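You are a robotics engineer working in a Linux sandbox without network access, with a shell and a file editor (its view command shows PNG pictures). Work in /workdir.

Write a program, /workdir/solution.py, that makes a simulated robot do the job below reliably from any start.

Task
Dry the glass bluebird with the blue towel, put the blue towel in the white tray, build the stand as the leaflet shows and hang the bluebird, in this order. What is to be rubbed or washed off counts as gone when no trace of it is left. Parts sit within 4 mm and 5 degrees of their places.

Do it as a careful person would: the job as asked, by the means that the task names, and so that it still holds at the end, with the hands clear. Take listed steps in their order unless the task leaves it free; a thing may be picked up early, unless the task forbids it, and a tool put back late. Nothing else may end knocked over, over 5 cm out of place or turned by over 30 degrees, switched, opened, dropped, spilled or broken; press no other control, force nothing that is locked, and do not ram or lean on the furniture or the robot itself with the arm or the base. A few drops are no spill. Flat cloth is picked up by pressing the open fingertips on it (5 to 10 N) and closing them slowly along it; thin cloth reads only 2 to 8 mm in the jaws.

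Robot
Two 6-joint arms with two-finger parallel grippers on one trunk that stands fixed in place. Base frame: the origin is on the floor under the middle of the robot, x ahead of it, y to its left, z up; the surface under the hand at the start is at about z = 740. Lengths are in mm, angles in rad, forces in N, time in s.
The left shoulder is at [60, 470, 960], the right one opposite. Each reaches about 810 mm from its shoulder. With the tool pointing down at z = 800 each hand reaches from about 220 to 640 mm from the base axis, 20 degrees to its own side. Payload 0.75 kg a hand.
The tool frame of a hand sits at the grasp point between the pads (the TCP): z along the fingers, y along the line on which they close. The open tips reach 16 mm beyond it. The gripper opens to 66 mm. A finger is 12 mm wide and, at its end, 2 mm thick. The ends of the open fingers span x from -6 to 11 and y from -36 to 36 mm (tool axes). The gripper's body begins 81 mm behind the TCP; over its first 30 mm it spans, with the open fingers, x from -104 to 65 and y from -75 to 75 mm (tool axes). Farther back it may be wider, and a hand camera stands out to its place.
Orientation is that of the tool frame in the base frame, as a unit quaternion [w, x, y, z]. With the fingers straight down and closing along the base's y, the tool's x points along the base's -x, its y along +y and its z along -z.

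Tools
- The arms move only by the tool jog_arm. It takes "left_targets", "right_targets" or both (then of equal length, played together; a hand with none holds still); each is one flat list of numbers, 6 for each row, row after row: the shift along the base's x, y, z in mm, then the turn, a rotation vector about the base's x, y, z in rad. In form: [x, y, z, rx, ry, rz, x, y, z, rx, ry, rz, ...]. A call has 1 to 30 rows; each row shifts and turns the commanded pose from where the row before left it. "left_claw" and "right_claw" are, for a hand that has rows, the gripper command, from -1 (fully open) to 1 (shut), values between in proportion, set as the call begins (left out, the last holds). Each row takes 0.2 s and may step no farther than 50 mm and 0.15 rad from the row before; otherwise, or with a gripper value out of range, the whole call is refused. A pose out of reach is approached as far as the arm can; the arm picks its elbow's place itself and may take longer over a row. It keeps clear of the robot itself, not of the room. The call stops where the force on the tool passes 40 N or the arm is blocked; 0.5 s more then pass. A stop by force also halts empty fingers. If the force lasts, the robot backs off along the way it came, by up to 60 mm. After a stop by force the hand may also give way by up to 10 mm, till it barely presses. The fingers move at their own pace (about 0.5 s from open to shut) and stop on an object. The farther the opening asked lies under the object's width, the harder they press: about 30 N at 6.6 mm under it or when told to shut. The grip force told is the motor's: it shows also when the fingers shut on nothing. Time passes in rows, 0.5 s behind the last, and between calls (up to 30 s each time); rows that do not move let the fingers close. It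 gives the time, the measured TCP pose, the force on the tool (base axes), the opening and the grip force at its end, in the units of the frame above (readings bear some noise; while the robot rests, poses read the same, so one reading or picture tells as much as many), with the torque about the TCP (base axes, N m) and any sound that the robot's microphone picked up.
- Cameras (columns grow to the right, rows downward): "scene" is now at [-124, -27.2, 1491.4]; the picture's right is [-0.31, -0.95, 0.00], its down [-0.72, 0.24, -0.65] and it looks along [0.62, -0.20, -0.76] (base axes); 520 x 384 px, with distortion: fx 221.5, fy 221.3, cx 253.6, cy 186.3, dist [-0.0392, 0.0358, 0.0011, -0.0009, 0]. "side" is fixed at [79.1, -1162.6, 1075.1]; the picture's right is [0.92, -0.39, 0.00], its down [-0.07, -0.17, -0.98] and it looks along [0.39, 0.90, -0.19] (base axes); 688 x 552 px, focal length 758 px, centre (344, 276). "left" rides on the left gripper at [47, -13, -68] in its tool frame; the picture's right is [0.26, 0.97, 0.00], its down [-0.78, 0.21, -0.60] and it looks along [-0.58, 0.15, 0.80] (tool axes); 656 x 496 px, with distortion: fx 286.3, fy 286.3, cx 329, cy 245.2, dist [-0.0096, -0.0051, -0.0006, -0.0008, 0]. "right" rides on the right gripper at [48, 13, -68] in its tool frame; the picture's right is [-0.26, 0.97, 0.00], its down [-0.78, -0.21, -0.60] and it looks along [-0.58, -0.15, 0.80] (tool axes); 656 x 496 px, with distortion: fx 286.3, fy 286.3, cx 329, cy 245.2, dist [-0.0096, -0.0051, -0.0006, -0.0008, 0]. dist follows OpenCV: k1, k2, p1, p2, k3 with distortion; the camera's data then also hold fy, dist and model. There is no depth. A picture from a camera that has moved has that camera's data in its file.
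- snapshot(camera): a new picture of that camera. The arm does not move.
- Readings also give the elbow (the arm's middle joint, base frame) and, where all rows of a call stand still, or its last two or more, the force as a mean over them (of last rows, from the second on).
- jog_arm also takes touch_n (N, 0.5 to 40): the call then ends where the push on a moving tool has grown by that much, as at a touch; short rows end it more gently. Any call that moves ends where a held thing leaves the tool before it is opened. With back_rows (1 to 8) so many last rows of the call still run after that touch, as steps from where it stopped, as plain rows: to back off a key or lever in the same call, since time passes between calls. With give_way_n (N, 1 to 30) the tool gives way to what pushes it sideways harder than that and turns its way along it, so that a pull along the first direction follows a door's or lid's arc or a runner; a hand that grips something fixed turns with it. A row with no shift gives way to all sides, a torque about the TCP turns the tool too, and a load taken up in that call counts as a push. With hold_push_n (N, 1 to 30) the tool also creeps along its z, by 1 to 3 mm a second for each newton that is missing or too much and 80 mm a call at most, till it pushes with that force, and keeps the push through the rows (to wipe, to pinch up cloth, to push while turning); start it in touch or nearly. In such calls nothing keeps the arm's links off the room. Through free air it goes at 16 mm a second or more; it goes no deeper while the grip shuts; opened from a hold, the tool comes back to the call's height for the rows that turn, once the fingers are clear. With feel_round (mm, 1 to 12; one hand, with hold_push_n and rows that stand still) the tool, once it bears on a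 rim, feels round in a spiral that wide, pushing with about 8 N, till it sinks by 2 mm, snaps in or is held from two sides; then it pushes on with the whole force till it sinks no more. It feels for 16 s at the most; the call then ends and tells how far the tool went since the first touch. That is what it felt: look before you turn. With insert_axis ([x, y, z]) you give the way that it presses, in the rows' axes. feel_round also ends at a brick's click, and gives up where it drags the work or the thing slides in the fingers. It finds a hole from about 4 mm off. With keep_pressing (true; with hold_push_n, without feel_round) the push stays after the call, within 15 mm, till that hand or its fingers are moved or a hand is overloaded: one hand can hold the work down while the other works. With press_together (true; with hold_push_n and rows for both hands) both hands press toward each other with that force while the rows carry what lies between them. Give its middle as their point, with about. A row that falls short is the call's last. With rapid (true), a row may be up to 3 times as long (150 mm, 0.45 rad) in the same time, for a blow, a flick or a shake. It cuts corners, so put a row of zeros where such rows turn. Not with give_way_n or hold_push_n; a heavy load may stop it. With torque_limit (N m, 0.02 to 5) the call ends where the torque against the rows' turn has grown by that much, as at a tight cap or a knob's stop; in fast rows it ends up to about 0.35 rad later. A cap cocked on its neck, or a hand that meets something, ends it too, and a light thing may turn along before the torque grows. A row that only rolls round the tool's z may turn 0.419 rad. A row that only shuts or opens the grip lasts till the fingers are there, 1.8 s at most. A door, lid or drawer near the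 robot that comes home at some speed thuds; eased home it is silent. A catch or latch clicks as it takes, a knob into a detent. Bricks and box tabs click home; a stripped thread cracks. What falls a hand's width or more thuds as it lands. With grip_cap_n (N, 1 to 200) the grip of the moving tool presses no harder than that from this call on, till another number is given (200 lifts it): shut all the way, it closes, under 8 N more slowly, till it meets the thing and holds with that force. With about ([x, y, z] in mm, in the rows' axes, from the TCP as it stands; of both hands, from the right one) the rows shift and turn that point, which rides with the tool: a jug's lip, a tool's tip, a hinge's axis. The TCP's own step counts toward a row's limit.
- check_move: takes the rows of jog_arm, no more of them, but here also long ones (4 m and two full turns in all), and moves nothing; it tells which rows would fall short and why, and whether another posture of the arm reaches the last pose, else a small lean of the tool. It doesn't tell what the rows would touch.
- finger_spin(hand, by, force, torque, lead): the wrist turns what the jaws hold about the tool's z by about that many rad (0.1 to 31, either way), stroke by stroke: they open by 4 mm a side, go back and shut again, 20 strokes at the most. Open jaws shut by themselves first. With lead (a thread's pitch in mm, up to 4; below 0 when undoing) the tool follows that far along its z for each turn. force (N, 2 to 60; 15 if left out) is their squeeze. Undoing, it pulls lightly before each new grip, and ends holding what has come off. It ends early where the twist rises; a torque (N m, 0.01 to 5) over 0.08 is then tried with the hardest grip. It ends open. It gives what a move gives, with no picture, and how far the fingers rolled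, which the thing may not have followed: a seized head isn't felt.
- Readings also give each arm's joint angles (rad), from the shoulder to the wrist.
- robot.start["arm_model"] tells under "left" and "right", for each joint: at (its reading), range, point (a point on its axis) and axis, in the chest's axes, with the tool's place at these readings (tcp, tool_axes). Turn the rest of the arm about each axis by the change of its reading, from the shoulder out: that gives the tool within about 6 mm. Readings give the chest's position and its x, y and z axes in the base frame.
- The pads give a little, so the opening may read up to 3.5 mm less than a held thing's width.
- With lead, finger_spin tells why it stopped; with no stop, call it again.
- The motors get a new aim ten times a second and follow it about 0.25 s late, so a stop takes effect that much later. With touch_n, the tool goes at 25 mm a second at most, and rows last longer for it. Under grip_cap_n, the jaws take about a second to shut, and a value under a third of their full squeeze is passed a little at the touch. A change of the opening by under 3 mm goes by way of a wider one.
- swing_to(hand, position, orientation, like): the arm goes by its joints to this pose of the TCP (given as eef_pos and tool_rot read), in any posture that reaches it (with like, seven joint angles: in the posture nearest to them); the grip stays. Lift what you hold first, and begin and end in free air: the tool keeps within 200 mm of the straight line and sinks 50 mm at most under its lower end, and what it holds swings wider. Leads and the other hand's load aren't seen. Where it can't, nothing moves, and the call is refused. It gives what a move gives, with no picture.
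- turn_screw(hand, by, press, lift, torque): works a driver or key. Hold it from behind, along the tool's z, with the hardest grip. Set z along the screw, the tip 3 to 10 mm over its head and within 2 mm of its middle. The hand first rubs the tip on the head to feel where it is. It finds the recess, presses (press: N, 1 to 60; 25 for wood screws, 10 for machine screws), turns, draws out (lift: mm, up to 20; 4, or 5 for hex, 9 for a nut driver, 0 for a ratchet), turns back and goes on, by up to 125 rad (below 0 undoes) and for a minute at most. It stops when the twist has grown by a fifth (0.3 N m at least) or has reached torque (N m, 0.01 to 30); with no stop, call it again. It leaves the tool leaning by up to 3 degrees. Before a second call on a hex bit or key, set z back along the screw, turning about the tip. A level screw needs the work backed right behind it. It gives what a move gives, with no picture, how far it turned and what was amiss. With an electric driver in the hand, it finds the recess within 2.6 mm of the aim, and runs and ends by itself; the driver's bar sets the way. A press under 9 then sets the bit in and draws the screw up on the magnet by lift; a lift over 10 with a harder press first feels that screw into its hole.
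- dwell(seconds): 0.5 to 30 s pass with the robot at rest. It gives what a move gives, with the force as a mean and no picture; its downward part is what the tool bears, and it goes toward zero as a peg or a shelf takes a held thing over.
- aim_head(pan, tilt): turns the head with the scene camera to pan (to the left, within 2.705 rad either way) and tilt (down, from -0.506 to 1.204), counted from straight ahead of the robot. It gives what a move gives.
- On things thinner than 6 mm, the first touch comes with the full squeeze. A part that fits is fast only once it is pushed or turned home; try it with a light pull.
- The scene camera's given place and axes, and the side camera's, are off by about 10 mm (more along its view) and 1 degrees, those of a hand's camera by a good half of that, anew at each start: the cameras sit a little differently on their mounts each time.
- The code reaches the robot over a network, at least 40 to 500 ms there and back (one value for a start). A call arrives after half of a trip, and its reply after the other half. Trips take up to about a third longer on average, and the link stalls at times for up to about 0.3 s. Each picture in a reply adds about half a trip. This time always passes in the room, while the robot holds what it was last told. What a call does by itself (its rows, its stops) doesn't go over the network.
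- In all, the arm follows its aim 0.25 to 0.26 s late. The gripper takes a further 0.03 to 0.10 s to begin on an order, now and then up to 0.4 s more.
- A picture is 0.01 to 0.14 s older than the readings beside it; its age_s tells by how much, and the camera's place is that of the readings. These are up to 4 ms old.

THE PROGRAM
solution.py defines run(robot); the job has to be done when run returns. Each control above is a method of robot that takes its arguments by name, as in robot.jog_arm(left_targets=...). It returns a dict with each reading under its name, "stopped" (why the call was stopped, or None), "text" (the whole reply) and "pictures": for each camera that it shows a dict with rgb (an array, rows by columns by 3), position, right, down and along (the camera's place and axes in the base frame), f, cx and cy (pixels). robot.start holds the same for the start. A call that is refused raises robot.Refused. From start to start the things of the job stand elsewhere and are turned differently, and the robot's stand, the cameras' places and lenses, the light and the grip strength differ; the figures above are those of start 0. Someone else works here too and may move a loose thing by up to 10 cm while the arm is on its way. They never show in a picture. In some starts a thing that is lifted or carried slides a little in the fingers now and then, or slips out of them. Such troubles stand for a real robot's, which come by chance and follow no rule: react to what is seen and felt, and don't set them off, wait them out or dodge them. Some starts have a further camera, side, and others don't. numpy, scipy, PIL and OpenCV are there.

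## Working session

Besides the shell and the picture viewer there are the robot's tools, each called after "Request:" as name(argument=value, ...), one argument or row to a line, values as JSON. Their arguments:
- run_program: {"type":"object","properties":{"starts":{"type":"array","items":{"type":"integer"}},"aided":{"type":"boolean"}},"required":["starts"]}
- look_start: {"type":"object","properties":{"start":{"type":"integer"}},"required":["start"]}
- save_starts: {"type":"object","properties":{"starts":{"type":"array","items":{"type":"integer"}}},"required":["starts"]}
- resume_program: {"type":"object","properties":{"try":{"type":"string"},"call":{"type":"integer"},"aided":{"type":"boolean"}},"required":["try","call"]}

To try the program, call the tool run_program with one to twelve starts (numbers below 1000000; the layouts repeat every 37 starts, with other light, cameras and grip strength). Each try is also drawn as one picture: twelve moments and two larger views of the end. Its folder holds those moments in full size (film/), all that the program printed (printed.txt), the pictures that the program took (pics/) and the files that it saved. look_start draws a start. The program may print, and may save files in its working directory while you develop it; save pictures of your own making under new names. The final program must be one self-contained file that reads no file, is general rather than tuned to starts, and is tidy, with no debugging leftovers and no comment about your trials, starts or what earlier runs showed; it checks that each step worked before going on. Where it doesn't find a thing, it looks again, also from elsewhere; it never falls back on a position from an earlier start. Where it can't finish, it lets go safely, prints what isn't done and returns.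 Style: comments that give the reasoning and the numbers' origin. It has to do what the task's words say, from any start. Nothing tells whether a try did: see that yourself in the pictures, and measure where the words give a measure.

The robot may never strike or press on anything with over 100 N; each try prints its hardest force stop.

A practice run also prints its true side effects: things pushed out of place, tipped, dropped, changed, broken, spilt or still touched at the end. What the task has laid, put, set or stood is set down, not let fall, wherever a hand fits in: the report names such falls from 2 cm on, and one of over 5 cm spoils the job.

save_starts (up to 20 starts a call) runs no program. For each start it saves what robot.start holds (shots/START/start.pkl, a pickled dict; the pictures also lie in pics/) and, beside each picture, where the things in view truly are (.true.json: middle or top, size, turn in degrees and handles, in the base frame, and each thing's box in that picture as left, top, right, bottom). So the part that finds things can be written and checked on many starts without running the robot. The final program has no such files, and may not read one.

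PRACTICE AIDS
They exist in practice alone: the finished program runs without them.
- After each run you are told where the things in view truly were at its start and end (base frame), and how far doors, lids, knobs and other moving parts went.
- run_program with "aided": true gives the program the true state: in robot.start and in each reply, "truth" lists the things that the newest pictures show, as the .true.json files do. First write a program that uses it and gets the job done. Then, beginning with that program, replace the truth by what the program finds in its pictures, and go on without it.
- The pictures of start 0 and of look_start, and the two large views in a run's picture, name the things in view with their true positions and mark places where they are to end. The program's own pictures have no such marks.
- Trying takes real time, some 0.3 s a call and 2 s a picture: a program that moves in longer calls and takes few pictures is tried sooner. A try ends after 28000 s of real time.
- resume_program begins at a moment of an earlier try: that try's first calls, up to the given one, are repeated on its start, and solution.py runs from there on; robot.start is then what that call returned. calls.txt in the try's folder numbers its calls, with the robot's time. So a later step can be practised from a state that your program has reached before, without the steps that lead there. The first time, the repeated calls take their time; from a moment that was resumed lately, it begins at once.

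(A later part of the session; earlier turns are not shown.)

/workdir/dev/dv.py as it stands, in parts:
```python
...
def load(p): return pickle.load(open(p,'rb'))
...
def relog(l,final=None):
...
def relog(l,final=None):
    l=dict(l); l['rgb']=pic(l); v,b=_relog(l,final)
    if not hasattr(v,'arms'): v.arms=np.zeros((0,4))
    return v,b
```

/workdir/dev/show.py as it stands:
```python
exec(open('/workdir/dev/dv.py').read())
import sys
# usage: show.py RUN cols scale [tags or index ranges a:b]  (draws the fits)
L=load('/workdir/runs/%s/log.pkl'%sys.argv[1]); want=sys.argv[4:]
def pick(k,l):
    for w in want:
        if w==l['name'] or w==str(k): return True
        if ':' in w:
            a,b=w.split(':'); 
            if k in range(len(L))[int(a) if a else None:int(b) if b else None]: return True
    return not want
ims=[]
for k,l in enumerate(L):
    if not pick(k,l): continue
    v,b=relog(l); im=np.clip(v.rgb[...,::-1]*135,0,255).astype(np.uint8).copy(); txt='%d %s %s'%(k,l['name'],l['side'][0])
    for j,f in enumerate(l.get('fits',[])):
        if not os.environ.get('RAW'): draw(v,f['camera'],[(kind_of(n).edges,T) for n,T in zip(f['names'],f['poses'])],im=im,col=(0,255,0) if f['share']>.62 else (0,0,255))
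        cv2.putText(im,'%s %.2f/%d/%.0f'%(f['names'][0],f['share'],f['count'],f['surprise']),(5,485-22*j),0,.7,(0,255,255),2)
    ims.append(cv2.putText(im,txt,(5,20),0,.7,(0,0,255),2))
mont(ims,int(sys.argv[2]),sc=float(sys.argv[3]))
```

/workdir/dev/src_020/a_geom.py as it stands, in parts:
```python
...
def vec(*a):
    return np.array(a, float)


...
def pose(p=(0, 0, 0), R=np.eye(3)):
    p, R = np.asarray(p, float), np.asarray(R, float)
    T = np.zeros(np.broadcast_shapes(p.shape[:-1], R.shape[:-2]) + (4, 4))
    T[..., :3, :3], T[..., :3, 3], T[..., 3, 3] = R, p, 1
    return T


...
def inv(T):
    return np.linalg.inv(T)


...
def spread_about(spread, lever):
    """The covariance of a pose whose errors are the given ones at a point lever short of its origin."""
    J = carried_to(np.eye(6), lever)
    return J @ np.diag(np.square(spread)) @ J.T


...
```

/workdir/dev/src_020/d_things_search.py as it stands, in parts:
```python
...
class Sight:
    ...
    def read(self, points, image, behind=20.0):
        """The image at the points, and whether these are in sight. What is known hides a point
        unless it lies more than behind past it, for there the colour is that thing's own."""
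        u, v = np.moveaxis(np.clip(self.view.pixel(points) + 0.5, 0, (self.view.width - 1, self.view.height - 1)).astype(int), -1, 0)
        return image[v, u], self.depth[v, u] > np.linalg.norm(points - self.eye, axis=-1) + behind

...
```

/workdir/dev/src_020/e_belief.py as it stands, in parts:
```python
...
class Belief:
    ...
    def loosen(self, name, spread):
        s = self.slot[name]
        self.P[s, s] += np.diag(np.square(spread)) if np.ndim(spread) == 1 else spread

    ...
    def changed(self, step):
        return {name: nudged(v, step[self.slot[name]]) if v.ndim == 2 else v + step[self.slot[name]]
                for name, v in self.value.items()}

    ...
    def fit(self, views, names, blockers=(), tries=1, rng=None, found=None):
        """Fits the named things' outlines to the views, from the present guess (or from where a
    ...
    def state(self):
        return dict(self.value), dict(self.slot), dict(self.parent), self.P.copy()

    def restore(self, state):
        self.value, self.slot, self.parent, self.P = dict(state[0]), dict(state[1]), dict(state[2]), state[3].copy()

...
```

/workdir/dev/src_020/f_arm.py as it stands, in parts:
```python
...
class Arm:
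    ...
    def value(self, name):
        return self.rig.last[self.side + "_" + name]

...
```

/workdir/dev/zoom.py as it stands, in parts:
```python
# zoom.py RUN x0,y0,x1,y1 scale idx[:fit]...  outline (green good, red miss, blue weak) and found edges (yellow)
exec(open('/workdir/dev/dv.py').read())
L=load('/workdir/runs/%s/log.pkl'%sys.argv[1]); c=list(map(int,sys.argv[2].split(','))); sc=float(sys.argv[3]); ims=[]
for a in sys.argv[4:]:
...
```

```bash
cd /workdir && grep -n "mount second" runs/021_start239/trace.txt | head -2; awk '/mount first/{f=1} f' runs/021_start239/trace.txt | cut -c1-190 | head -130
```

```text
150:  340  44 mount second upright
169:  366  49 mount second upright
  263  32 mount first upright
  263  32   locate first upright
  278  33       fit holder 1.00/83/4 d0.6/0.0
  278  33       fit first upright 0.97/91/2 d0.5/0.3
  278  33     seated first upright -> True 16s
  278  33   choose first upright <1.05,R,4812> at [  3.   -1.7 116. ] way [-0.8  0.4 -0.5] close [-0.5 -0.9  0. ] slant 0.00
  278  33   take R first upright 4812
  282  34     fit first upright 0.99/84/1 d0.2/0.1
  284  35     fit first upright 1.00/83/0 d0.0/0.0
  287  36     fit first upright 0.96/74/0 d0.0/0.0
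  293  36     line miss [-0.8 -0.4 -3.4] F [ 6.  1. -8.] gap 9.2
  295  36     line miss [-1.1 -0.3 -4.8] F [ 0.  1. -9.] gap 9.2
  295  36     check_hold R
  295  37       fit first upright 0.92/65/1 d3.0/1.4
  295  37   best_goal R G24:0.0 -> (473,-117,744;-148) 0s
  295  37   insert R . 30.00 . 140
  301  37     check_hold R
  301  38       fit first upright 0.95/62/0 d0.7/0.1
  303  38     line miss [-0.6 -0.1 -1.5] F [1. 2. 3.] gap 9.2
  303  38     line_up R . 140
  308  39       fit base 1.00/70/1 d0.5/0.0
  308  39       fit first upright 0.94/68/2 d2.0/0.6
  313  40       fit base 1.00/112/1 d0.4/0.0
  313  40       fit first upright 0.97/64/0 d0.0/0.0
  320  41       fit base 1.00/112/2 d0.5/0.0
  320  41       fit first upright 0.91/120/0 d0.2/0.0
  322  41     line miss [ 1.1 -0.8 -0.7] F [2. 2. 3.] gap 9.2
  322  42     fit base 1.00/106/0 d0.1/0.0
  322  42     fit first upright 0.87/118/1 d0.1/0.0
  323  42     line miss [-0.4 -0.1 -0.5] F [-3. -6.  2.] gap 9.2
  323  43     fit base 1.00/105/0 d0.0/0.0
  323  43     fit first upright 0.89/119/0 d0.1/0.0
  325  43     line miss [-0.5 -0.1 -0.9] F [-1. -0.  3.] gap 9.2
  327  43     line miss [1.1 1.4 5.3] F [-1. -1.  9.] gap 9.2
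  327  43     let_go R (-76,0,4;0) . base
  330  43       line miss [1.5 1.1 1. ] F [ 7.  9. -6.] gap 23.3
  330  43   locate first upright
  340  44       fit base 0.99/173/4 d0.4/0.1
  340  44       fit first upright 0.93/91/1 d1.4/0.1
  340  44     seated first upright -> True 13s
  340  44 mount second upright
  340  44   locate second upright
  344  45       fit holder 1.00/51/0 d0.1/0.0
  344  45       fit second upright 0.92/86/1 d0.4/0.3
  344  45     seated second upright -> True 7s
  344  45   choose second upright <1.09,R,4818> at [  6.   -3.5 110. ] way [-0.8  0.4 -0.5] close [0.5 0.9 0. ] slant 0.00
  344  45   take R second upright 4818
  352  46     fit second upright 0.80/56/0 d0.1/0.2
  354  47     fit second upright 0.69/55/0 d0.0/0.0
  356  48     fit second upright 0.52/54/0 d0.0/0.0
  360  48     line miss [-0.9 -0.2 -1.2] F [ 7. -0. -9.] gap 9.1
  362  48     line miss [-1.6  0.  -1.9] F [  0.  -0. -10.] gap 9.1
  362  48     check_hold R
  362  49       fit second upright 0.81/58/1 d12.9/6.2
  362  49   best_goal R G24:0.0 -> (326,-83,744;-58) 0s
  362  49   insert R . 30.00 . 140
  366  49     REPLY clock: 365.8 left_eef_pos: [306.1, 392.6, 1048.2] left_tool_rot: [0.032, -0.004, 0.999, -0.002] left_wrist_force: [3.0, -1.2, 1.9] left_wrist_torque: [0.03, 0.21, -0.02] 
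  366  49     TROUBLE the right arm was stopped: stopped in row 7 (right hand): the force on the tool passed its limit at 40 N (the readings are from after the stop); the commanded pose is n
  366  49 recover
  366  49 mount second upright
  366  49   locate base
  374  50     fit base 0.98/192/1 d0.0/0.0
  374  50   best_goal R G24:0.0 -> (326,-83,744;-58) 0s
  374  50   insert R . 30.00 . 140
  376  50     REPLY clock: 376.3 left_eef_pos: [386.6, -25.6, 973.6] left_tool_rot: [0.196, 0.923, -0.128, 0.306] left_wrist_force: [1.3, -2.3, 1.2] left_wrist_torque: [0.23, 0.11, 0.16] lef
  376  50     TROUBLE the right arm was stopped: stopped in row 6 (right hand): the force on the tool passed its limit at 40 N (the readings are from after the stop); the commanded pose is n
  376  50 recover
  376  50 mount second upright
  376  50   locate base
  379  51     fit base 0.99/166/2 d0.1/0.0
  379  51   best_goal R G24:0.0 -> (326,-83,744;-58) 0s
  379  51   insert R . 30.00 . 140
  389  51     REPLY clock: 389.1 left_eef_pos: [306.7, 394.2, 1049.1] left_tool_rot: [0.031, -0.007, 0.999, -0.005] left_wrist_force: [-0.2, -0.5, 0.1] left_wrist_torque: [-0.13, -0.11, 0.0]
  389  51     TROUBLE the right arm was stopped: stopped in row 6 (right hand): the force on the tool passed its limit at 40 N (the readings are from after the stop); the commanded pose is n
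  389  51 recover
  389  51 mount second upright
  389  51   locate base
  394  52     fit base 0.99/178/3 d0.2/0.0
  394  52   put_by R G24:0.0
  394  52     relay second upright . -> <G66:7.4,.> 1s
  394  52     best_goal R G66:7.4 -> . 0s
  394  52     best_goal R G70:4.1 -> . 0s
  394  52     best_goal R G70:4.1 -> . 0s
  394  52     best_goal R G70:4.1 -> (555,-27,754;169) 0s
  394  52     set_down R (555,-27,754;169)
  399  52       REPLY clock: 399.3 left_eef_pos: [330.6, -41.1, 884.2] left_tool_rot: [-0.18, 0.004, 0.939, -0.294] left_wrist_force: [-0.9, 1.3, -0.2] left_wrist_torque: [-0.03, -0.13, 0.02
  399  52       TROUBLE the right arm was stopped: stopped in row 15 (right hand): the arm was blocked; the commanded pose is now the measured one
  399  52 recover
  399  52 mount second upright
  399  52   locate base
  402  53     fit base 0.98/195/1 d0.0/0.0
  402  53   put_by R G24:0.0
  402  53     relay second upright . -> <G66:7.4,.> 1s
  402  53     best_goal R G66:7.4 -> . 0s
  402  53     best_goal R G70:4.1 -> . 0s
  402  53     best_goal R G70:4.1 -> . 0s
  402  53     best_goal R G70:4.1 -> (555,-27,754;169) 0s
  402  53     set_down R (555,-27,754;169)
  409  53       REPLY clock: 409.1 left_eef_pos: [376.7, -50.2, 921.4] left_tool_rot: [-0.116, -0.056, 0.925, -0.357] left_wrist_force: [-3.0, 3.6, -0.5] left_wrist_torque: [-0.14, -0.11, 0.
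  409  53       TROUBLE the second upright slipped out of the right hand
  409  53 recover
  409  53 mount second upright
  409  53   locate second upright
  425  55     NOFIT second upright 0.56/68/1 d4.6/6.0
  434  56     NOFIT second upright 0.27/187/0 d2.3/1.7
  442  57     NOFIT second upright 0.36/72/2 d3.5/11.7
  450  58     NOFIT second upright 0.20/303/0 d10.0/1.5
  459  59     NOFIT second upright 0.34/291/1 d19.8/3.8
  466  60     NOFIT second upright 0.66/190/57 d25.8/51.5
  472  61     NOFIT second upright 0.40/211/2 d3.1/1.4
  482  62     NOFIT second upright 0.30/267/0 d7.6/2.4
  482  62     TROUBLE the second upright was not found
  482  62 recover
  482  62 mount second upright
  482  62   locate second upright
  494  64     NOFIT second upright 0.32/134/0 d2.7/1.1
  502  65     fit second upright 0.71/14/3 d11.1/6.4
  502  65   locate second upright
  509  66     NOFIT second upright 0.04/117/0 d1.1/0.4
  509  66     NOFIT second upright 0.03/121/0 d0.2/0.9
  520  67     NOFIT second upright 0.03/219/0 d1.6/3.7
  520  67     NOFIT second upright 0.03/225/0 d0.2/1.3
  531  68     NOFIT second upright 0.19/74/7 d18.5/6.4
  538  69     fit second upright 0.90/41/4 d13.9/7.1
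  538  69   choose second upright <4.59,R,252> at [-12.3  -0.  108.2] way [ 0.9  0.  -0.3] close [0. 1. 0.] slant 0.00
  538  69   take R second upright 252
  549  69     REPLY clock: 548.8 left_eef_pos: [281.7, 110.2, 1002.7] left_tool_rot: [-0.134, 0.722, -0.462, 0.497] left_wrist_force: [0.5, -2.2, 0.0] left_wrist_torque: [0.03, 0.04, 0.15] l
  549  69     TROUBLE the right arm was stopped: stopped in row 4 (right hand): the arm was blocked (hand on something outside); the commanded pose is now the measured one
  549  69 recover
  549  69 mount second upright
```

```bash
cd /workdir && python3 dev/show.py 021_start239 2 1.0 44 45 46 47 48 52 && grep REPLY runs/021_start239/trace.txt | head -1; python3 - <<'E'
import pickle,numpy as np
np.set_printoptions(precision=1,suppress=True,linewidth=170)
C=pickle.load(open('/workdir/runs/021_start239/calls.pkl','rb'))
for i,c in enumerate(C):
    if 350<c['reply']['clock']<412: print(i,c['tag'],c['reply']['clock'],c['reply']['right_eef_pos'],c['tool']['right'][:3,3],c['reply']['right_wrist_force'],c['reply']['right_finger_gap'],list(c['args'])[0],len(list(c['args'].values())[0])//6,c['reply']['stopped'])
E
```

```text
  366  49     REPLY clock: 365.8 left_eef_pos: [306.1, 392.6, 1048.2] left_tool_rot: [0.032, -0.004, 0.999, -0.002] left_wrist_force: [3.0, -1.2, 1.9] left_wrist_torque: [0.03, 0.21, -0.02] left_finger_gap: 63.5 left_grasp_force: 0.1 left_joint angles: [0.319, -0.374, 0.0, 1.99, -0.017, 1.464, 0.328] left_elbow: [8.6, 
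124 take 351.9 [530.4, -301.8, 876.5] [ 534.9 -303.1  872.1] [-6.8, -0.6, 3.7] 25.6 right_targets 26 None
125 take 353.7 [536.6, -289.1, 866.5] [ 541.  -290.3  862.1] [-8.7, -1.1, 4.3] 25.6 right_targets 5 None
126 take 355.1 [542.2, -280.6, 863.1] [ 546.5 -281.7  858.7] [-8.2, -2.3, 3.8] 25.6 right_targets 3 None
127 take 356.5 [545.9, -277.1, 856.7] [ 550.1 -278.1  852.2] [-9.8, -0.6, 4.1] 25.6 right_targets 4 None
128 take 357.8 [545.0, -275.4, 858.1] [ 549.1 -276.4  853.6] [10.2, -0.2, -7.0] 25.6 right_targets 3 None
129 take 358.9 [545.1, -275.0, 858.2] [ 549.2 -276.   853.7] [9.6, 0.9, -1.3] 9.1 right_targets 1 None
130 take 360.5 [544.0, -275.2, 866.7] [ 548.4 -276.1  862.5] [7.1, -0.5, -8.8] 9.1 right_targets 5 None
131 take 362.4 [542.6, -275.2, 899.9] [ 547.7 -275.9  896.8] [0.0, -0.4, -9.8] 9.1 right_targets 7 None
132 insert 365.8 [529.8, -268.3, 905.4] [ 534.9 -269.3  902.8] [-3.5, -0.6, 3.6] 9.7 right_targets 13 stopped in row 7 (right hand): the force on the tool passed its limit at 40 N (the readings are from after the stop); the commanded pose is now the measured one
133 locate 366.6 [530.0, -268.6, 905.5] [ 535.  -269.7  902.9] [-2.1, -0.8, 3.4] 9.9 left_targets 1 None
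134 locate 373.2 [530.4, -268.6, 905.5] [ 535.4 -269.7  902.9] [-0.2, -1.1, 2.6] 9.9 left_targets 30 None
135 locate 374.3 [530.4, -268.6, 905.5] [ 535.5 -269.6  902.9] [1.5, -1.2, 2.3] 9.8 left_targets 3 None
136 insert 376.3 [527.7, -270.0, 909.1] [ 532.6 -271.4  906.8] [-3.3, -0.6, 2.0] 9.9 right_targets 12 stopped in row 6 (right hand): the force on the tool passed its limit at 40 N (the readings are from after the stop); the commanded pose is now the measured one
137 locate 377.1 [527.9, -270.3, 909.2] [ 532.8 -271.7  906.8] [-3.4, -0.3, 0.8] 9.8 left_targets 1 None
138 locate 379.1 [528.1, -270.3, 909.3] [ 533.  -271.7  906.9] [-2.9, -1.2, 2.3] 9.8 left_targets 7 None
139 insert 386.0 [528.7, -270.1, 909.4] [ 533.6 -271.6  907. ] [0.3, -1.0, 2.0] 9.8 left_targets 30 None
140 insert 387.4 [528.7, -270.1, 909.4] [ 533.6 -271.6  907. ] [-0.5, -1.0, 1.5] 9.8 left_targets 4 None
141 insert 389.1 [526.6, -272.0, 910.8] [ 531.5 -273.6  908.6] [-3.1, -1.6, 0.8] 9.7 right_targets 12 stopped in row 6 (right hand): the force on the tool passed its limit at 40 N (the readings are from after the stop); the commanded pose is now the measured one
142 locate 389.9 [526.7, -272.2, 910.9] [ 531.6 -273.8  908.7] [-1.3, -1.3, 0.7] 9.2 left_targets 1 None
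143 locate 394.1 [527.0, -272.0, 911.3] [ 531.9 -273.6  909.1] [0.4, -1.0, 0.0] 9.2 left_targets 18 None
144 set_down 399.3 [553.7, -262.7, 898.0] [ 559.8 -262.4  897.5] [2.5, -3.1, 0.5] 31.0 right_targets 30 stopped in row 15 (right hand): the arm was blocked; the commanded pose is now the measured one
145 locate 400.0 [553.7, -262.7, 898.1] [ 559.8 -262.4  897.6] [3.8, -3.1, 1.5] 30.9 left_targets 1 None
146 locate 401.8 [553.4, -262.6, 898.2] [ 559.5 -262.3  897.7] [-1.2, -3.1, 3.0] 30.8 left_targets 6 None
147 set_down 409.1 [577.6, -179.4, 896.5] [ 583.4 -173.8  900.5] [8.6, 2.9, 2.3] 0.0 right_targets 27 stopped in row 24 (right hand): the force on the tool passed its limit at 40 N (the readings are from after the stop); the commanded pose is now the measured one
```

View /workdir/dev/m.png

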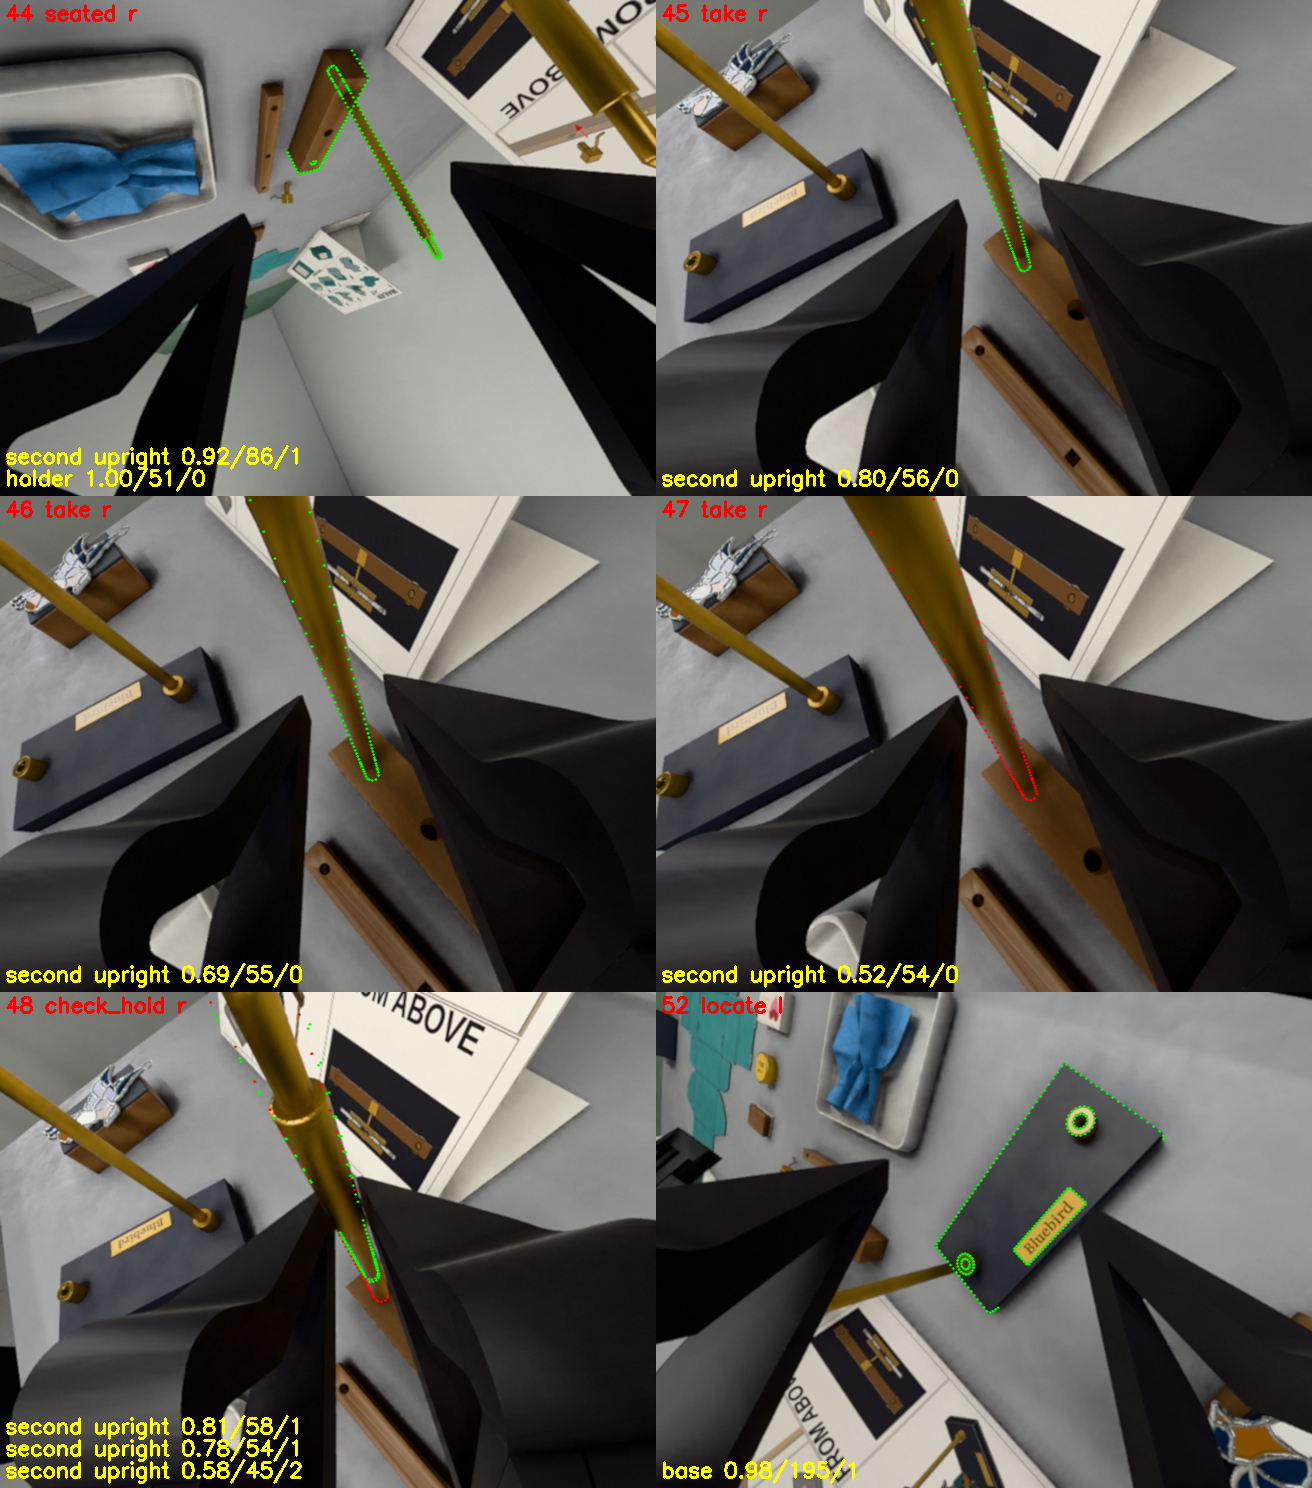

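```bash
cd /workdir && cat dev/dv.py && python3 dev/show.py 021_start239 2 1.0 54 64 67 68; awk '/mount first/{f=1} f' runs/021_start239/trace.txt | cut -c1-150 | sed -n '130,175p'
```

```text
import sys,os,pickle,glob
_src=''.join(open(f).read() for f in sorted(glob.glob('/workdir/src/*.py')))
exec(compile(_src,'SRC','exec'))
np.set_printoptions(precision=2,suppress=True,linewidth=170)
def draw(view,camera,things,sc=1,crop=None,im=None,col=(0,0,255)):
    if im is None:
        im=np.clip(view.rgb[...,::-1]*130,0,255).astype(np.uint8)
        im=cv2.resize(im,None,fx=sc,fy=sc,interpolation=cv2.INTER_CUBIC)
    for k,(m,T) in enumerate(things):
        rows=visible_outline(view,camera,things,k)
        for u in view.pixel(at(T,rows[:,:3]),camera):
            cv2.circle(im,(int(((u[0]+.5)*sc-.5)*16),int(((u[1]+.5)*sc-.5)*16)),12,col,-1,cv2.LINE_AA,4)
    if crop is not None: im=im[int(crop[1]*sc):int(crop[3]*sc),int(crop[0]*sc):int(crop[2]*sc)]
    return im
def mont(ims,cols,name='/workdir/dev/m.png',sc=1):
    H=max(i.shape[0] for i in ims); W=max(i.shape[1] for i in ims)
    out=np.zeros(((len(ims)+cols-1)//cols*H,cols*W,3),np.uint8)
    for k,i in enumerate(ims): out[k//cols*H:k//cols*H+i.shape[0],k%cols*W:k%cols*W+i.shape[1]]=i if i.ndim==3 else i[...,None]
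    if sc!=1: out=cv2.resize(out,None,fx=sc,fy=sc,interpolation=cv2.INTER_AREA)
    cv2.imwrite(name,out)
def load(p): return pickle.load(open(p,'rb'))
def read_pose(last,h):
    w,x,y,z=last[h+'_tool_rot']; return pose(last[h+'_eef_pos'],Rotation.from_quat([x,y,z,w]).as_matrix())
def read_q(last,h):
    s=-1 if h=='left' else 1
    return np.delete(last[h+'_joint angles'],2)*vec(s,1,1,s,1,s)
from scipy.spatial import cKDTree
def dimfit(scene,x,spread,reaches,extra=None):
    "like Fit, but the model's own shape may depend on x"
    first=np.array(x,float); x=first.copy(); spread=np.asarray(spread,float)
    for reach in reaches:
        found=[]; S0=scene(x)
        for v,(view,camera,things) in enumerate(S0):
            for k,(m,T) in enumerate(things):
                rows=visible_outline(view,camera,things,k)
                if len(rows): found.append((v,k,rows[:,:3],at(inv(T),camera[:3,3]))+find_edges(view,camera,T,rows,reach))
        def misses(y,shape):
            s=scene(y); out=[]
            for v,k,pts,eye,e,n,_ in found:
                if shape:
                    allp=np.vstack([r for sh in s[v][2][k][0] for r in sh.outline(eye)])[:,:3]
                    pts=allp[cKDTree(allp).query(pts)[1]]
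                out.append(((s[v][0].pixel(at(s[v][2][k][1],pts),s[v][1])-e)*n).sum(1))
            return np.concatenate(out)
        trust=np.clip(np.concatenate([f[6] for f in found])/0.04-0.25,0,1)
        steps=np.diag(np.minimum(spread,1.0)*1e-3); r=misses(x,False)
        J=np.array([(misses(x+d,i<dimfit.n)-r)/d.max() for i,d in enumerate(steps)]).T
        J[np.abs(J)>5000]=0
        J[:,:dimfit.n][np.abs(J[:,:dimfit.n])>30]=0
        prior=lambda y: np.r_[(y-first)/spread,extra(y) if extra else []]
        p=prior(x); P=np.array([(prior(x+d)-p)/d.max() for d in steps]).T
        move=np.zeros(len(x))
        for scale in (1,.5,.3,.25,.25):
            w=trust/(1+((r+J@move)/(scale*reach))**2)**2/(0.5+.25*reach)**2
            I=J.T@(J*w[:,None])+P.T@P; move=-np.linalg.solve(I,J.T@(w*r)+P.T@p)
        x=x+move
    r=r+J@move; good=(trust>.3)&(abs(r)<1)
    print('dimfit share',good.mean(),'rms',np.sqrt((r[good]**2).mean()),'n',len(r))
    return x,np.sqrt(np.diag(np.linalg.inv(I)))
def relog(l,final=None):
    "View and Belief of a log entry; with final, the later (better) arm errors are used"
    v=View.__new__(View); v.__dict__.update(l['view']); v.rgb=l['rgb'].astype(np.float32)/110
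    b=Belief(); b.value=dict(l['value']); b.parent=dict(l['parent']); b.joints=dict(l['joints']); b.slot=dict(l['slot']); b.P=l['P'].astype(float)
    if final is not None:
        for k in ('left','right','left camera','right camera'): b.value[k]=final['value'][k]
        for k in ('left slack','right slack'): b.value[k]=np.zeros(6)
    if l['side'] in SHOULDER:
        v.camera=b[v.name]; v.hidden=finger_mask(v,b.value[v.name],l['opening'])
    else: v.hidden=np.zeros(v.rgb.shape[:2],bool)
    return v,b
def ortho(v,T,xr,yr,res,z=0):
    "picture of the plane z of frame T; x to the right, y up"
    X,Y=np.meshgrid(np.arange(xr[0],xr[1],res),np.arange(yr[1],yr[0],-res))
    px=v.pixel(at(T,np.stack([X,Y,z+0*X],-1))).astype(np.float32)
    im=cv2.remap(v.rgb,px[...,0],px[...,1],cv2.INTER_CUBIC); im[~v.sees(px)]=0
    return np.clip(im[...,::-1]*135,0,255).astype(np.uint8)
def ogrid(im,xr,yr,res,step=10):
    im=np.ascontiguousarray(im)
    for x in np.arange(np.ceil(xr[0]/step)*step,xr[1],step):
        for y in np.arange(np.ceil(yr[0]/step)*step,yr[1],step):
            u,w=int(round((x-xr[0])/res)),int(round((yr[1]-y)/res)); cv2.circle(im,(u,w),2 if x%50==0 and y%50==0 else 1,(0,0,255),-1)
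            if x%50==0 and y%50==0: cv2.putText(im,'%d,%d'%(x,y),(u+3,w-3),0,.35,(0,0,255),1)
    return im
def measure(model,d0,dsp,sets,reaches=(10,8,6),show=None,cam=(.7,.003)):
    "sets: list of (list of (pose,spread)), views); model(d) -> list of models, one for each pose"
    nd=len(d0); nv=sum(len(s[1]) for s in sets); nt=sum(len(s[0]) for s in sets)
    def scene(x):
        ms=model(x[:nd]); out=[]; k=nd+6*nt; j=nd
        for Ts,vs in sets:
            th=[]
            for m,(T,_) in zip(ms,Ts): th.append((m,nudged(T,x[j:j+6]))); j+=6
            for v in vs: out.append((v,nudged(v.camera,x[k:k+6]),th)); k+=6
        return out
    x=np.r_[d0,np.zeros(6*nt+6*nv)]
    sp=np.r_[np.array(dsp,float),np.concatenate([s for Ts,_ in sets for _,s in Ts]),np.tile(loose(*cam),nv)]
    dimfit.n=nd
    x,s=dimfit(scene,x,sp,list(reaches)+[5,4,3,2,2])
    print('DIMS',x[:nd]); S=scene(x); k=0
    for Ts,vs in sets:
        for m,T in S[k][2]: print(T[:3,3],np.degrees(turn_of(T[:3,:3])))
        k+=len(vs)
    return S
_relog=relog
def pic(l): return l['rgb'] if 'rgb' in l else cv2.imdecode(l['jpg'],1)
def relog(l,final=None):
    l=dict(l); l['rgb']=pic(l); v,b=_relog(l,final)
    if not hasattr(v,'arms'): v.arms=np.zeros((0,4))
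    return v,b
  549  69 mount second upright
  549  69   locate second upright
  562  69     REPLY clock: 562.1 left_eef_pos: [310.3, 392.9, 1042.7] left_tool_rot: [0.031, -0.004, 1.0, 0.001] left_wrist_force: [-3.2, 0.3, -2.0] l
  562  69     TROUBLE the right arm was stopped: stopped in row 10 (right hand): the force on the tool passed its limit at 40 N (the readings are from
  562  69 recover
  562  69 mount second upright
  562  69   locate second upright
  570  70     NOFIT second upright 0.00/115/0 d0.6/0.1
  570  70     NOFIT second upright 0.00/115/0 d0.1/0.0
  574  71     NOFIT second upright 0.00/216/0 d0.7/0.2
  574  71     NOFIT second upright 0.00/215/0 d0.1/0.0
  578  72     NOFIT second upright 0.45/251/4 d14.3/1.1
  585  73     NOFIT second upright 0.39/158/0 d10.2/0.6
  598  74     NOFIT second upright 0.31/208/0 d2.2/1.1
  605  75     NOFIT second upright 0.29/231/0 d2.8/0.1
  618  76     NOFIT second upright 0.24/270/0 d11.4/0.0
  625  77     NOFIT second upright 0.22/272/7 d14.3/16.1
  634  78     NOFIT second upright 0.27/171/0 d4.3/1.2
  640  79     NOFIT second upright 0.22/205/0 d0.7/1.5
  640  79     TROUBLE the second upright was not found
  640  79 recover
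  640  79 mount second upright
  640  79   locate second upright
  653  81     NOFIT second upright 0.44/148/0 d5.1/0.4
  658  82     NOFIT second upright 0.41/156/0 d6.1/2.0
  673  83     NOFIT second upright 0.31/207/0 d12.0/0.9
  685  84     NOFIT second upright 0.29/227/1 d9.4/1.2
  694  85     NOFIT second upright 0.20/249/1 d5.9/0.1
  701  86     NOFIT second upright 0.29/276/1 d1.9/9.5
  709  87     NOFIT second upright 0.20/271/1 d5.9/1.3
  717  88     NOFIT second upright 0.24/259/1 d13.4/3.0
  717  88     TROUBLE the second upright was not found
  717  88 recover
  717  88 mount second upright
  717  88   locate second upright
  728  90     NOFIT second upright 0.28/74/9 d11.5/23.0
  742  91     NOFIT second upright 0.31/250/0 d20.7/2.0
  758  92     NOFIT second upright 0.30/294/1 d25.6/0.1
  765  93     NOFIT second upright 0.13/248/0 d0.9/0.3
  773  94     NOFIT second upright 0.26/114/0 d1.5/1.9
  779  95     NOFIT second upright 0.27/100/1 d30.3/6.3
  786  96     fit second upright 0.79/100/0 d3.3/0.8
  786  96   locate second upright
  793  97     NOFIT second upright 0.52/126/0 d3.1/0.5
  793  97     NOFIT second upright 0.27/121/3 d3.1/0.2
  801  98     NOFIT second upright 0.30/218/0 d3.1/0.5
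```

View /workdir/dev/m.png

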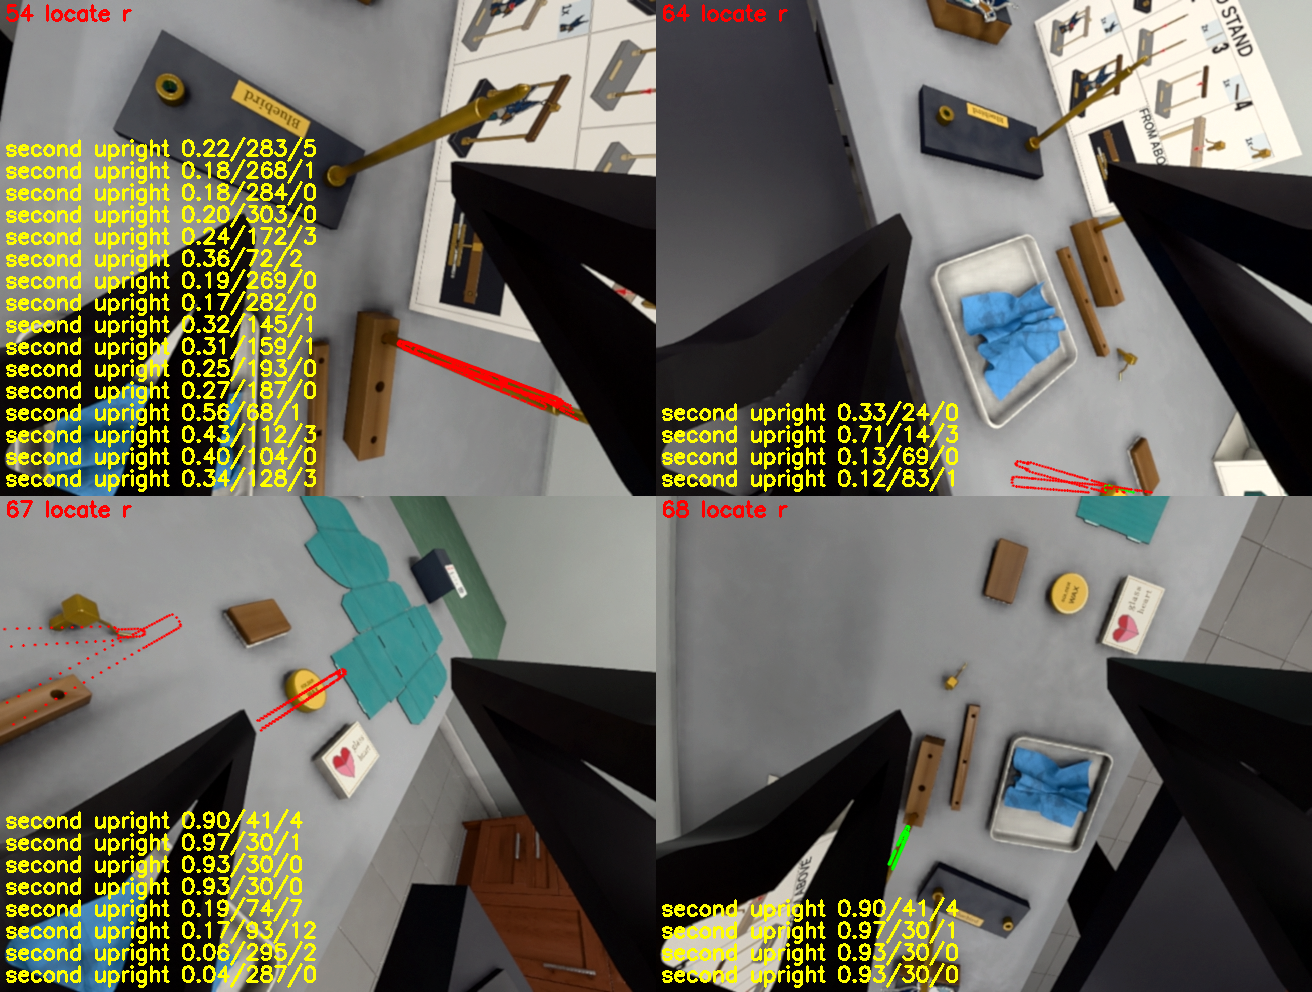

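```bash
cd /workdir && cat > /tmp/t.py <<'E'
exec(open('/workdir/dev/dv.py').read())
rng=np.random.default_rng(0)
def test(run,i):
    L=load('runs/%s/log.pkl'%run) if isinstance(run,str) else run; l=L[i]
    name=[h for h in l['held'] if h][0]
    v,b=relog(l); held=b.value[name]; before=b.state(); out=[]
    near=spread_about(vec(4,0.1,4,0.005,0.06,0.005),held[:3,3])
    for d in range(-10,81,10):
        b.restore(before); T=held@pose((0,0,-d)); b.value[name]=T; b.loosen(name,spread_about(vec(4,0.1,4,0.005,0.06,0.005),T[:3,3]))
        f=b.fit([v],[name],(),3,rng); val=b.changed(f.step)[name]
        out.append('%d>%.0f %.2f/%d s%.0f'%(d,-(inv(held)@val)[2,3],f.share,f.count,f.score))
    print(i,'cam %s'%('over' if (inv(held)@b.value[v.name])[2,3]>(inv(held))[2,3] else 'under'),' | '.join(out))
test('021_start239',48)
for r in ('021_start239','021_start222','021_start223','021_start225','021_start226','021_start227'):
    L=load('runs/%s/log.pkl'%r)
    for i,l in enumerate(L):
        if l['name']=='check_hold' and any(h and 'upright' in h for h in l['held']) and L[i-1]['name']=='take': print(r[-3:],end=' '); test(L,i)
E
python3 /tmp/t.py; cat src/c_vision.py | sed -n 1,262p | grep -n "class Cylinder" -A32
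```

```text
48 cam over -10>-11 0.75/52 s32 | 0>-1 0.70/54 s29 | 10>9 0.62/56 s24 | 20>21 0.57/56 s20 | 30>33 0.65/74 s35 | 40>34 0.73/71 s42 | 50>40 0.59/76 s28 | 60>59 0.52/77 s21 | 70>62 0.39/79 s6 | 80>82 0.53/68 s20
239 36 cam under -10>-4 0.91/66 s56 | 0>1 0.95/63 s58 | 10>5 0.86/63 s49 | 20>14 0.77/69 s43 | 30>23 0.67/66 s31 | 40>32 0.63/63 s26 | 50>39 0.59/59 s19 | 60>56 0.56/55 s18 | 70>68 0.51/51 s13 | 80>78 0.65/46 s22
239 48 cam over -10>-11 0.75/52 s32 | 0>1 0.55/42 s13 | 10>10 0.54/46 s14 | 20>21 0.57/56 s20 | 30>33 0.65/74 s35 | 40>34 0.73/71 s42 | 50>40 0.56/72 s22 | 60>59 0.52/77 s21 | 70>62 0.39/79 s6 | 80>82 0.53/68 s20
222 41 cam under -10>-7 0.81/64 s45 | 0>-1 0.94/51 s46 | 10>7 0.67/66 s32 | 20>20 0.70/64 s35 | 30>28 0.69/61 s31 | 40>34 0.71/59 s31 | 50>39 0.68/56 s26 | 60>57 0.51/55 s14 | 70>66 0.56/50 s16 | 80>83 0.67/42 s20
222 52 cam under -10>-6 0.89/61 s50 | 0>-0 0.88/51 s42 | 10>8 0.66/68 s33 | 20>17 0.62/65 s27 | 30>29 0.72/60 s33 | 40>34 0.69/59 s30 | 50>39 0.66/61 s26 | 60>57 0.52/56 s15 | 70>66 0.66/50 s24 | 80>73 0.70/47 s25
223 35 cam under -10>-10 1.00/25 s25 | 0>-0 1.00/25 s25 | 10>10 1.00/26 s26 | 20>20 1.00/26 s26 | 30>30 1.00/25 s25 | 40>39 1.00/25 s25 | 50>45 0.96/24 s22 | 60>59 0.77/35 s23 | 70>63 0.77/35 s22 | 80>81 0.70/37 s20
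223 46 cam under -10>-10 0.96/25 s23 | 0>-0 0.96/25 s23 | 10>10 1.00/25 s25 | 20>20 1.00/25 s25 | 30>30 1.00/25 s25 | 40>37 0.96/26 s24 | 50>46 0.88/26 s21 | 60>57 0.85/34 s26 | 70>62 0.71/35 s18 | 80>79 0.69/39 s21
225 44 cam under -10>-10 0.88/41 s33 | 0>-1 0.97/35 s33 | 10>10 0.97/32 s30 | 20>20 0.97/31 s29 | 30>26 0.97/31 s29 | 40>36 0.87/30 s23 | 50>50 0.74/38 s23 | 60>60 0.71/41 s23 | 70>68 0.56/48 s16 | 80>81 0.84/44 s33
225 56 cam under -10>-6 1.00/36 s36 | 0>-1 1.00/39 s39 | 10>10 1.00/32 s32 | 20>20 1.00/30 s30 | 30>25 0.97/32 s30 | 40>38 0.77/35 s23 | 50>48 0.76/41 s26 | 60>57 0.70/43 s23 | 70>69 0.68/53 s27 | 80>81 0.80/44 s30
226 31 cam under -10>-8 0.89/56 s46 | 0>1 0.96/56 s52 | 10>3 0.95/55 s49 | 20>17 0.69/52 s27 | 30>27 0.67/51 s25 | 40>36 0.62/52 s21 | 50>53 0.48/58 s13 | 60>59 0.58/55 s20 | 70>67 0.69/51 s26 | 80>79 0.82/44 s31
226 42 cam under -10>-7 0.90/51 s43 | 0>1 0.96/51 s48 | 10>4 0.94/49 s43 | 20>16 0.75/51 s31 | 30>25 0.70/50 s27 | 40>33 0.67/51 s24 | 50>43 0.63/57 s24 | 60>60 0.56/55 s19 | 70>69 0.62/52 s21 | 80>81 0.84/44 s33
227 38 cam under -10>-10 0.95/39 s36 | 0>-1 1.00/38 s38 | 10>7 0.92/37 s32 | 20>16 0.80/40 s28 | 30>26 0.73/41 s24 | 40>40 0.60/47 s18 | 50>49 0.55/53 s17 | 60>64 0.59/56 s21 | 70>67 0.64/53 s24 | 80>80 0.77/47 s30
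227 49 cam under -10>-9 0.92/39 s34 | 0>-0 1.00/39 s39 | 10>6 0.95/37 s33 | 20>15 0.81/42 s29 | 30>26 0.74/42 s25 | 40>36 0.71/42 s24 | 50>48 0.67/52 s26 | 60>58 0.50/56 s14 | 70>72 0.62/50 s21 | 80>80 0.76/45 s28
153:class Cylinder:
154-    """From a to b; with tip it tapers to that radius. With rim, the edge of its end at b counts."""
155-
156-    def __init__(self, a, b, radius, contrast, step=4.0, tip=None, rim=False):
157-        self.a, self.b = np.asarray(a, float), np.asarray(b, float)
158-        self.radii, self.rim = (radius, radius if tip is None else tip), rim
159-        self.radius, self.contrast, self.step, self.axis = min(self.radii), contrast, step, unit(self.b - self.a)
160-
161-    def outline(self, eye):
162-        along, length = (eye - self.a) @ self.axis, norm(self.b - self.a)
163-        across = eye - self.a - along * self.axis
164-        c = (self.radii[0] + (self.radii[1] - self.radii[0]) * along / length) / max(norm(across), 1e-6)
165-        if abs(c) >= 1 or self.contrast is None:
166-            return []
167-        u = unit(across)
168-        v, parts = np.cross(self.axis, u), []
169-        for w in (c * u + s * np.sqrt(1 - c * c) * v for s in (-1, 1)):
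170-            p, q = self.a + self.radii[0] * w, self.b + self.radii[1] * w
171-            parts.append(outline(spaced(p, q, self.step), unit(q - p), w, self.contrast))
172-        if self.rim:
173-            turns = vec(-1.1, -0.8, -0.3, 0.3, 0.8, 1.1)[:, None]
174-            w = np.cos(turns) * (-u if along > length else u) + np.sin(turns) * v
175-            parts.append(outline(self.b + self.radii[1] * w, np.cross(self.axis, w), unit(w + self.axis), self.contrast))
176-        return parts
177-
178-    def blocks(self, points, eye):
179-        d, o = eye - points, points - self.a
180-        da, oa = d @ self.axis, o @ self.axis
181-        dr, orr = d - da[:, None] * self.axis, o - oa[:, None] * self.axis
182-        a, b = (dr * dr).sum(1) + 1e-9, (dr * orr).sum(1)
183-        root = b * b - a * ((orr * orr).sum(1) - (self.radius - 0.3) ** 2)
184-        s = np.sqrt(np.maximum(root, 0))
185-        da = np.where(np.abs(da) < 1e-9, 1e-9, da)
```

```bash
cd /workdir && grep -n -B14 -A22 "TROUBLE" runs/021_start236/trace.txt | cut -c1-170; echo; grep -n -B10 -A14 "TROUBLE" runs/021_start243/trace.txt | cut -c1-170; tail -22 runs/021_start246/trace.txt | cut -c1-150
```

```text
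305-  604  82   locate hook
306-  617  83       fit base 0.83/173/2 d0.1/0.0
307-  617  83       fit bar 0.64/94/1 d1.2/0.2
308-  617  83       fit hook 0.82/61/2 d0.7/1.8
309-  617  83     seated hook -> True 23s
310-  617  83 mount bird
311-  617  83   locate bird
312-  626  84     fit bird 1.00/242/1 d0.1/0.0
313-  626  84   choose bird <3.32,L,14> at [ 14.8 -23.1  16.2] way [ 0.  -0.3 -0.9] close [-1.  0.  0.] slant 0.00
314-  626  84   take L bird 14
315-  630  85     fit bird 1.00/233/1 d0.0/0.0
316-  632  86     fit bird 1.00/229/1 d0.0/0.0
317-  635  87     fit bird 0.98/228/0 d0.0/0.0
318-  637  87     REPLY clock: 637.3 left_eef_pos: [418.3, 104.7, 803.1] left_tool_rot: [-0.159, -0.01, 0.987, 0.02] left_wrist_force: [-6.8, 5.7, -0.3] left_mean force: 
319:  637  87     TROUBLE the left arm was stopped: stopped in row 1 (left hand): the held thing left the tool; the commanded pose is now the measured one
320-  637  87 recover
321-  641  87   line miss [ 0.4 -0.1 -2.1] F [-14.  12.   0.] gap 13.7
322-  645  87 mount bird
323-  645  87   locate bird
324-  649  88     NOFIT bird 0.16/248/3 d0.1/0.0
325-  649  88     fit bird 0.98/248/0 d1.6/1.3
326-  649  88   choose bird <3.60,L,18> at [ 14.8 -24.8  16.8] way [ 0.  -0.2 -1. ] close [-1.  0.  0.] slant 0.00
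327-  649  88   take L bird 18
328-  654  89     fit bird 0.98/234/1 d0.1/0.0
329-  657  90     fit bird 0.97/232/1 d0.1/0.0
330-  659  91     fit bird 0.98/233/1 d0.1/0.0
331-  667  91     line miss [-0.9  1.3 -5.8] F [ 3. -3. -7.] gap 43.9
332-  669  91     line miss [-0.9  0.6 -6.7] F [ 2. -2. -8.] gap 43.9
333-  669  91     check_hold L
334-  669  92       fit bird 0.97/214/15 d5.1/3.6
335-  669  92   best_goal L G12:0.0 -> (370,-85,874;-123) 0s
336-  680  92   check_hold L
337-  680  93     fit bird 0.94/211/2 d0.8/1.2
338-  682  93   line miss [ 0.3 -1.2  0.7] F [-4.  9.  5.] gap 43.8
339-  682  93   line_up L . 170 0.80
340-  690  94     fit base 0.91/179/1 d0.1/0.0
341-  690  94     fit first upright 0.58/55/0 d0.0/0.0

253-  550  70       fit bar 0.89/124/0 d0.4/0.5
254-  550  70     seated bar -> True 20s
255-  550  70 mount hook
256-  550  70   locate hook
257-  556  71     fit hook 0.98/66/0 d0.2/0.3
258-  556  71   choose hook <7.70,R,6334> at [14.1  4.4 19.6] way [-0.6 -0.2 -0.8] close [-0.1  1.  -0.2] slant 0.23
259-  556  71   take R hook 6334
260-  567  72     fit hook 0.94/63/5 d0.7/0.1
261-  569  73     fit hook 0.89/63/2 d0.2/0.1
262-  576  74     fit hook 0.91/53/1 d0.2/0.1
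263:  583  74     TROUBLE the jaws read 0.1 mm on the hook
264-  583  74 recover
265-  586  74   line miss [-0.5 -0.1  0. ] F [ -7. -17.   2.] gap 0.1
266-  587  74 mount hook
267-  587  74   locate hook
268-  591  75     NOFIT hook 0.00/59/0 d0.0/0.0
269-  591  75     spot_hook .
270-  604  77       fit hook 0.98/162/3 d1.6/3.3
271-  604  77   locate tray
272-  610  78     fit tray 1.00/86/0 d0.4/0.0
273-  610  78   locate base
274-  614  79     fit base 0.94/187/0 d2.1/0.1
275-  614  79   choose hook <4.76,R,5700> at [19.7 -0.   4.8] way [-1.   0.  -0.1] close [0. 1. 0.] slant 0.00
276-  614  79   take R hook 5700
277-  625  80     fit hook 0.99/84/4 d0.6/0.5
--
305-  663  87     fit hook 0.95/75/0 d0.0/0.1
306-  665  87     line miss [-0.4  0.2  0.3] F [-5. -2.  3.] gap 12.9
307-  665  88     fit base 0.73/132/0 d0.0/0.0
308-  665  88     NOFIT first upright 0.42/38/0 d0.0/0.0
309-  665  88     fit second upright 0.88/49/0 d0.0/0.0
310-  665  88     fit bar 0.68/98/0 d0.0/0.0
311-  665  88     fit hook 0.95/76/0 d0.0/0.1
312-  667  88     line miss [-0.   0.1 -1.3] F [-2. -1.  4.] gap 12.9
313-  669  88     line miss [0.4 0.5 7. ] F [-0. -1.  7.] gap 12.9
314-  672  88     let_go R (0,0,8;0) . bar
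315:  673  88       TROUBLE the right arm was stopped: out of reach
316-  673  88 recover
317-  675  88   line miss [ -3.9  -1.6 -29.3] F [11.  6. -8.] gap 24.8
318-  681  88 mount hook
319-  681  88   locate hook
320-  692  89       fit base 0.96/141/1 d0.1/0.0
321-  692  89       fit bar 0.78/89/1 d0.1/0.0
322-  692  89       fit hook 0.92/60/0 d0.5/1.2
323-  692  89     seated hook -> True 16s
324-  692  89 mount bird
325-  692  89   locate bird
326-  701  90     fit bird 0.98/247/1 d0.0/0.0
327-  701  90   choose bird <2.39,L,18> at [ 14.8 -24.8  16.8] way [ 0.  -0.2 -1. ] close [-1.  0.  0.] slant 0.00
328-  701  90   take L bird 18
329-  704  91     fit bird 0.99/233/1 d0.1/0.0
  720  93     fit second upright 0.71/66/0 d0.0/0.0
  720  93     fit bar 0.85/110/3 d0.4/0.1
  720  93     fit hook 0.95/64/0 d0.1/0.2
  720  93     fit bird 0.85/136/1 d0.1/0.1
  720  94   fit base 0.75/77/1 d0.0/0.0
  720  94   fit first upright 0.87/31/1 d0.0/0.1
  720  94   fit second upright 0.65/40/0 d0.0/0.0
  720  94   fit bird 0.94/179/0 d0.1/0.0
  723  94   line miss [ 0.5 -0.8  0.4] F [-5.  6.  4.] gap 44.4
  725  94   line miss [-0.6 -0.3  0.7] F [-4.  6.  4.] gap 44.4
  727  94   line miss [-0.7  0.4 -0.5] F [-5.  7.  5.] gap 44.4
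  729  94   line miss [ 0.5 -1.7  5.2] F [-3.  5.  6.] gap 44.4
  730  94   line miss [-0.5 -0.3 -0.1] F [  4.  -6. -11.] gap 44.4
  730  94   let_go L (0,-28,-78;0) . hook
  734  94     line miss [-0.6 -1.3  0.1] F [  5.  -6. -10.] gap 52.3
  734  94   locate bird
  752  95       fit base 0.95/140/1 d0.0/0.0
  752  95       fit bar 0.67/96/6 d0.3/0.3
  752  95       NOFIT hook 0.38/50/0 d0.1/0.3
  752  95       fit bird 0.99/248/16 d5.3/36.3
  752  95     seated bird -> True 19s
  752  95 withdraw
```

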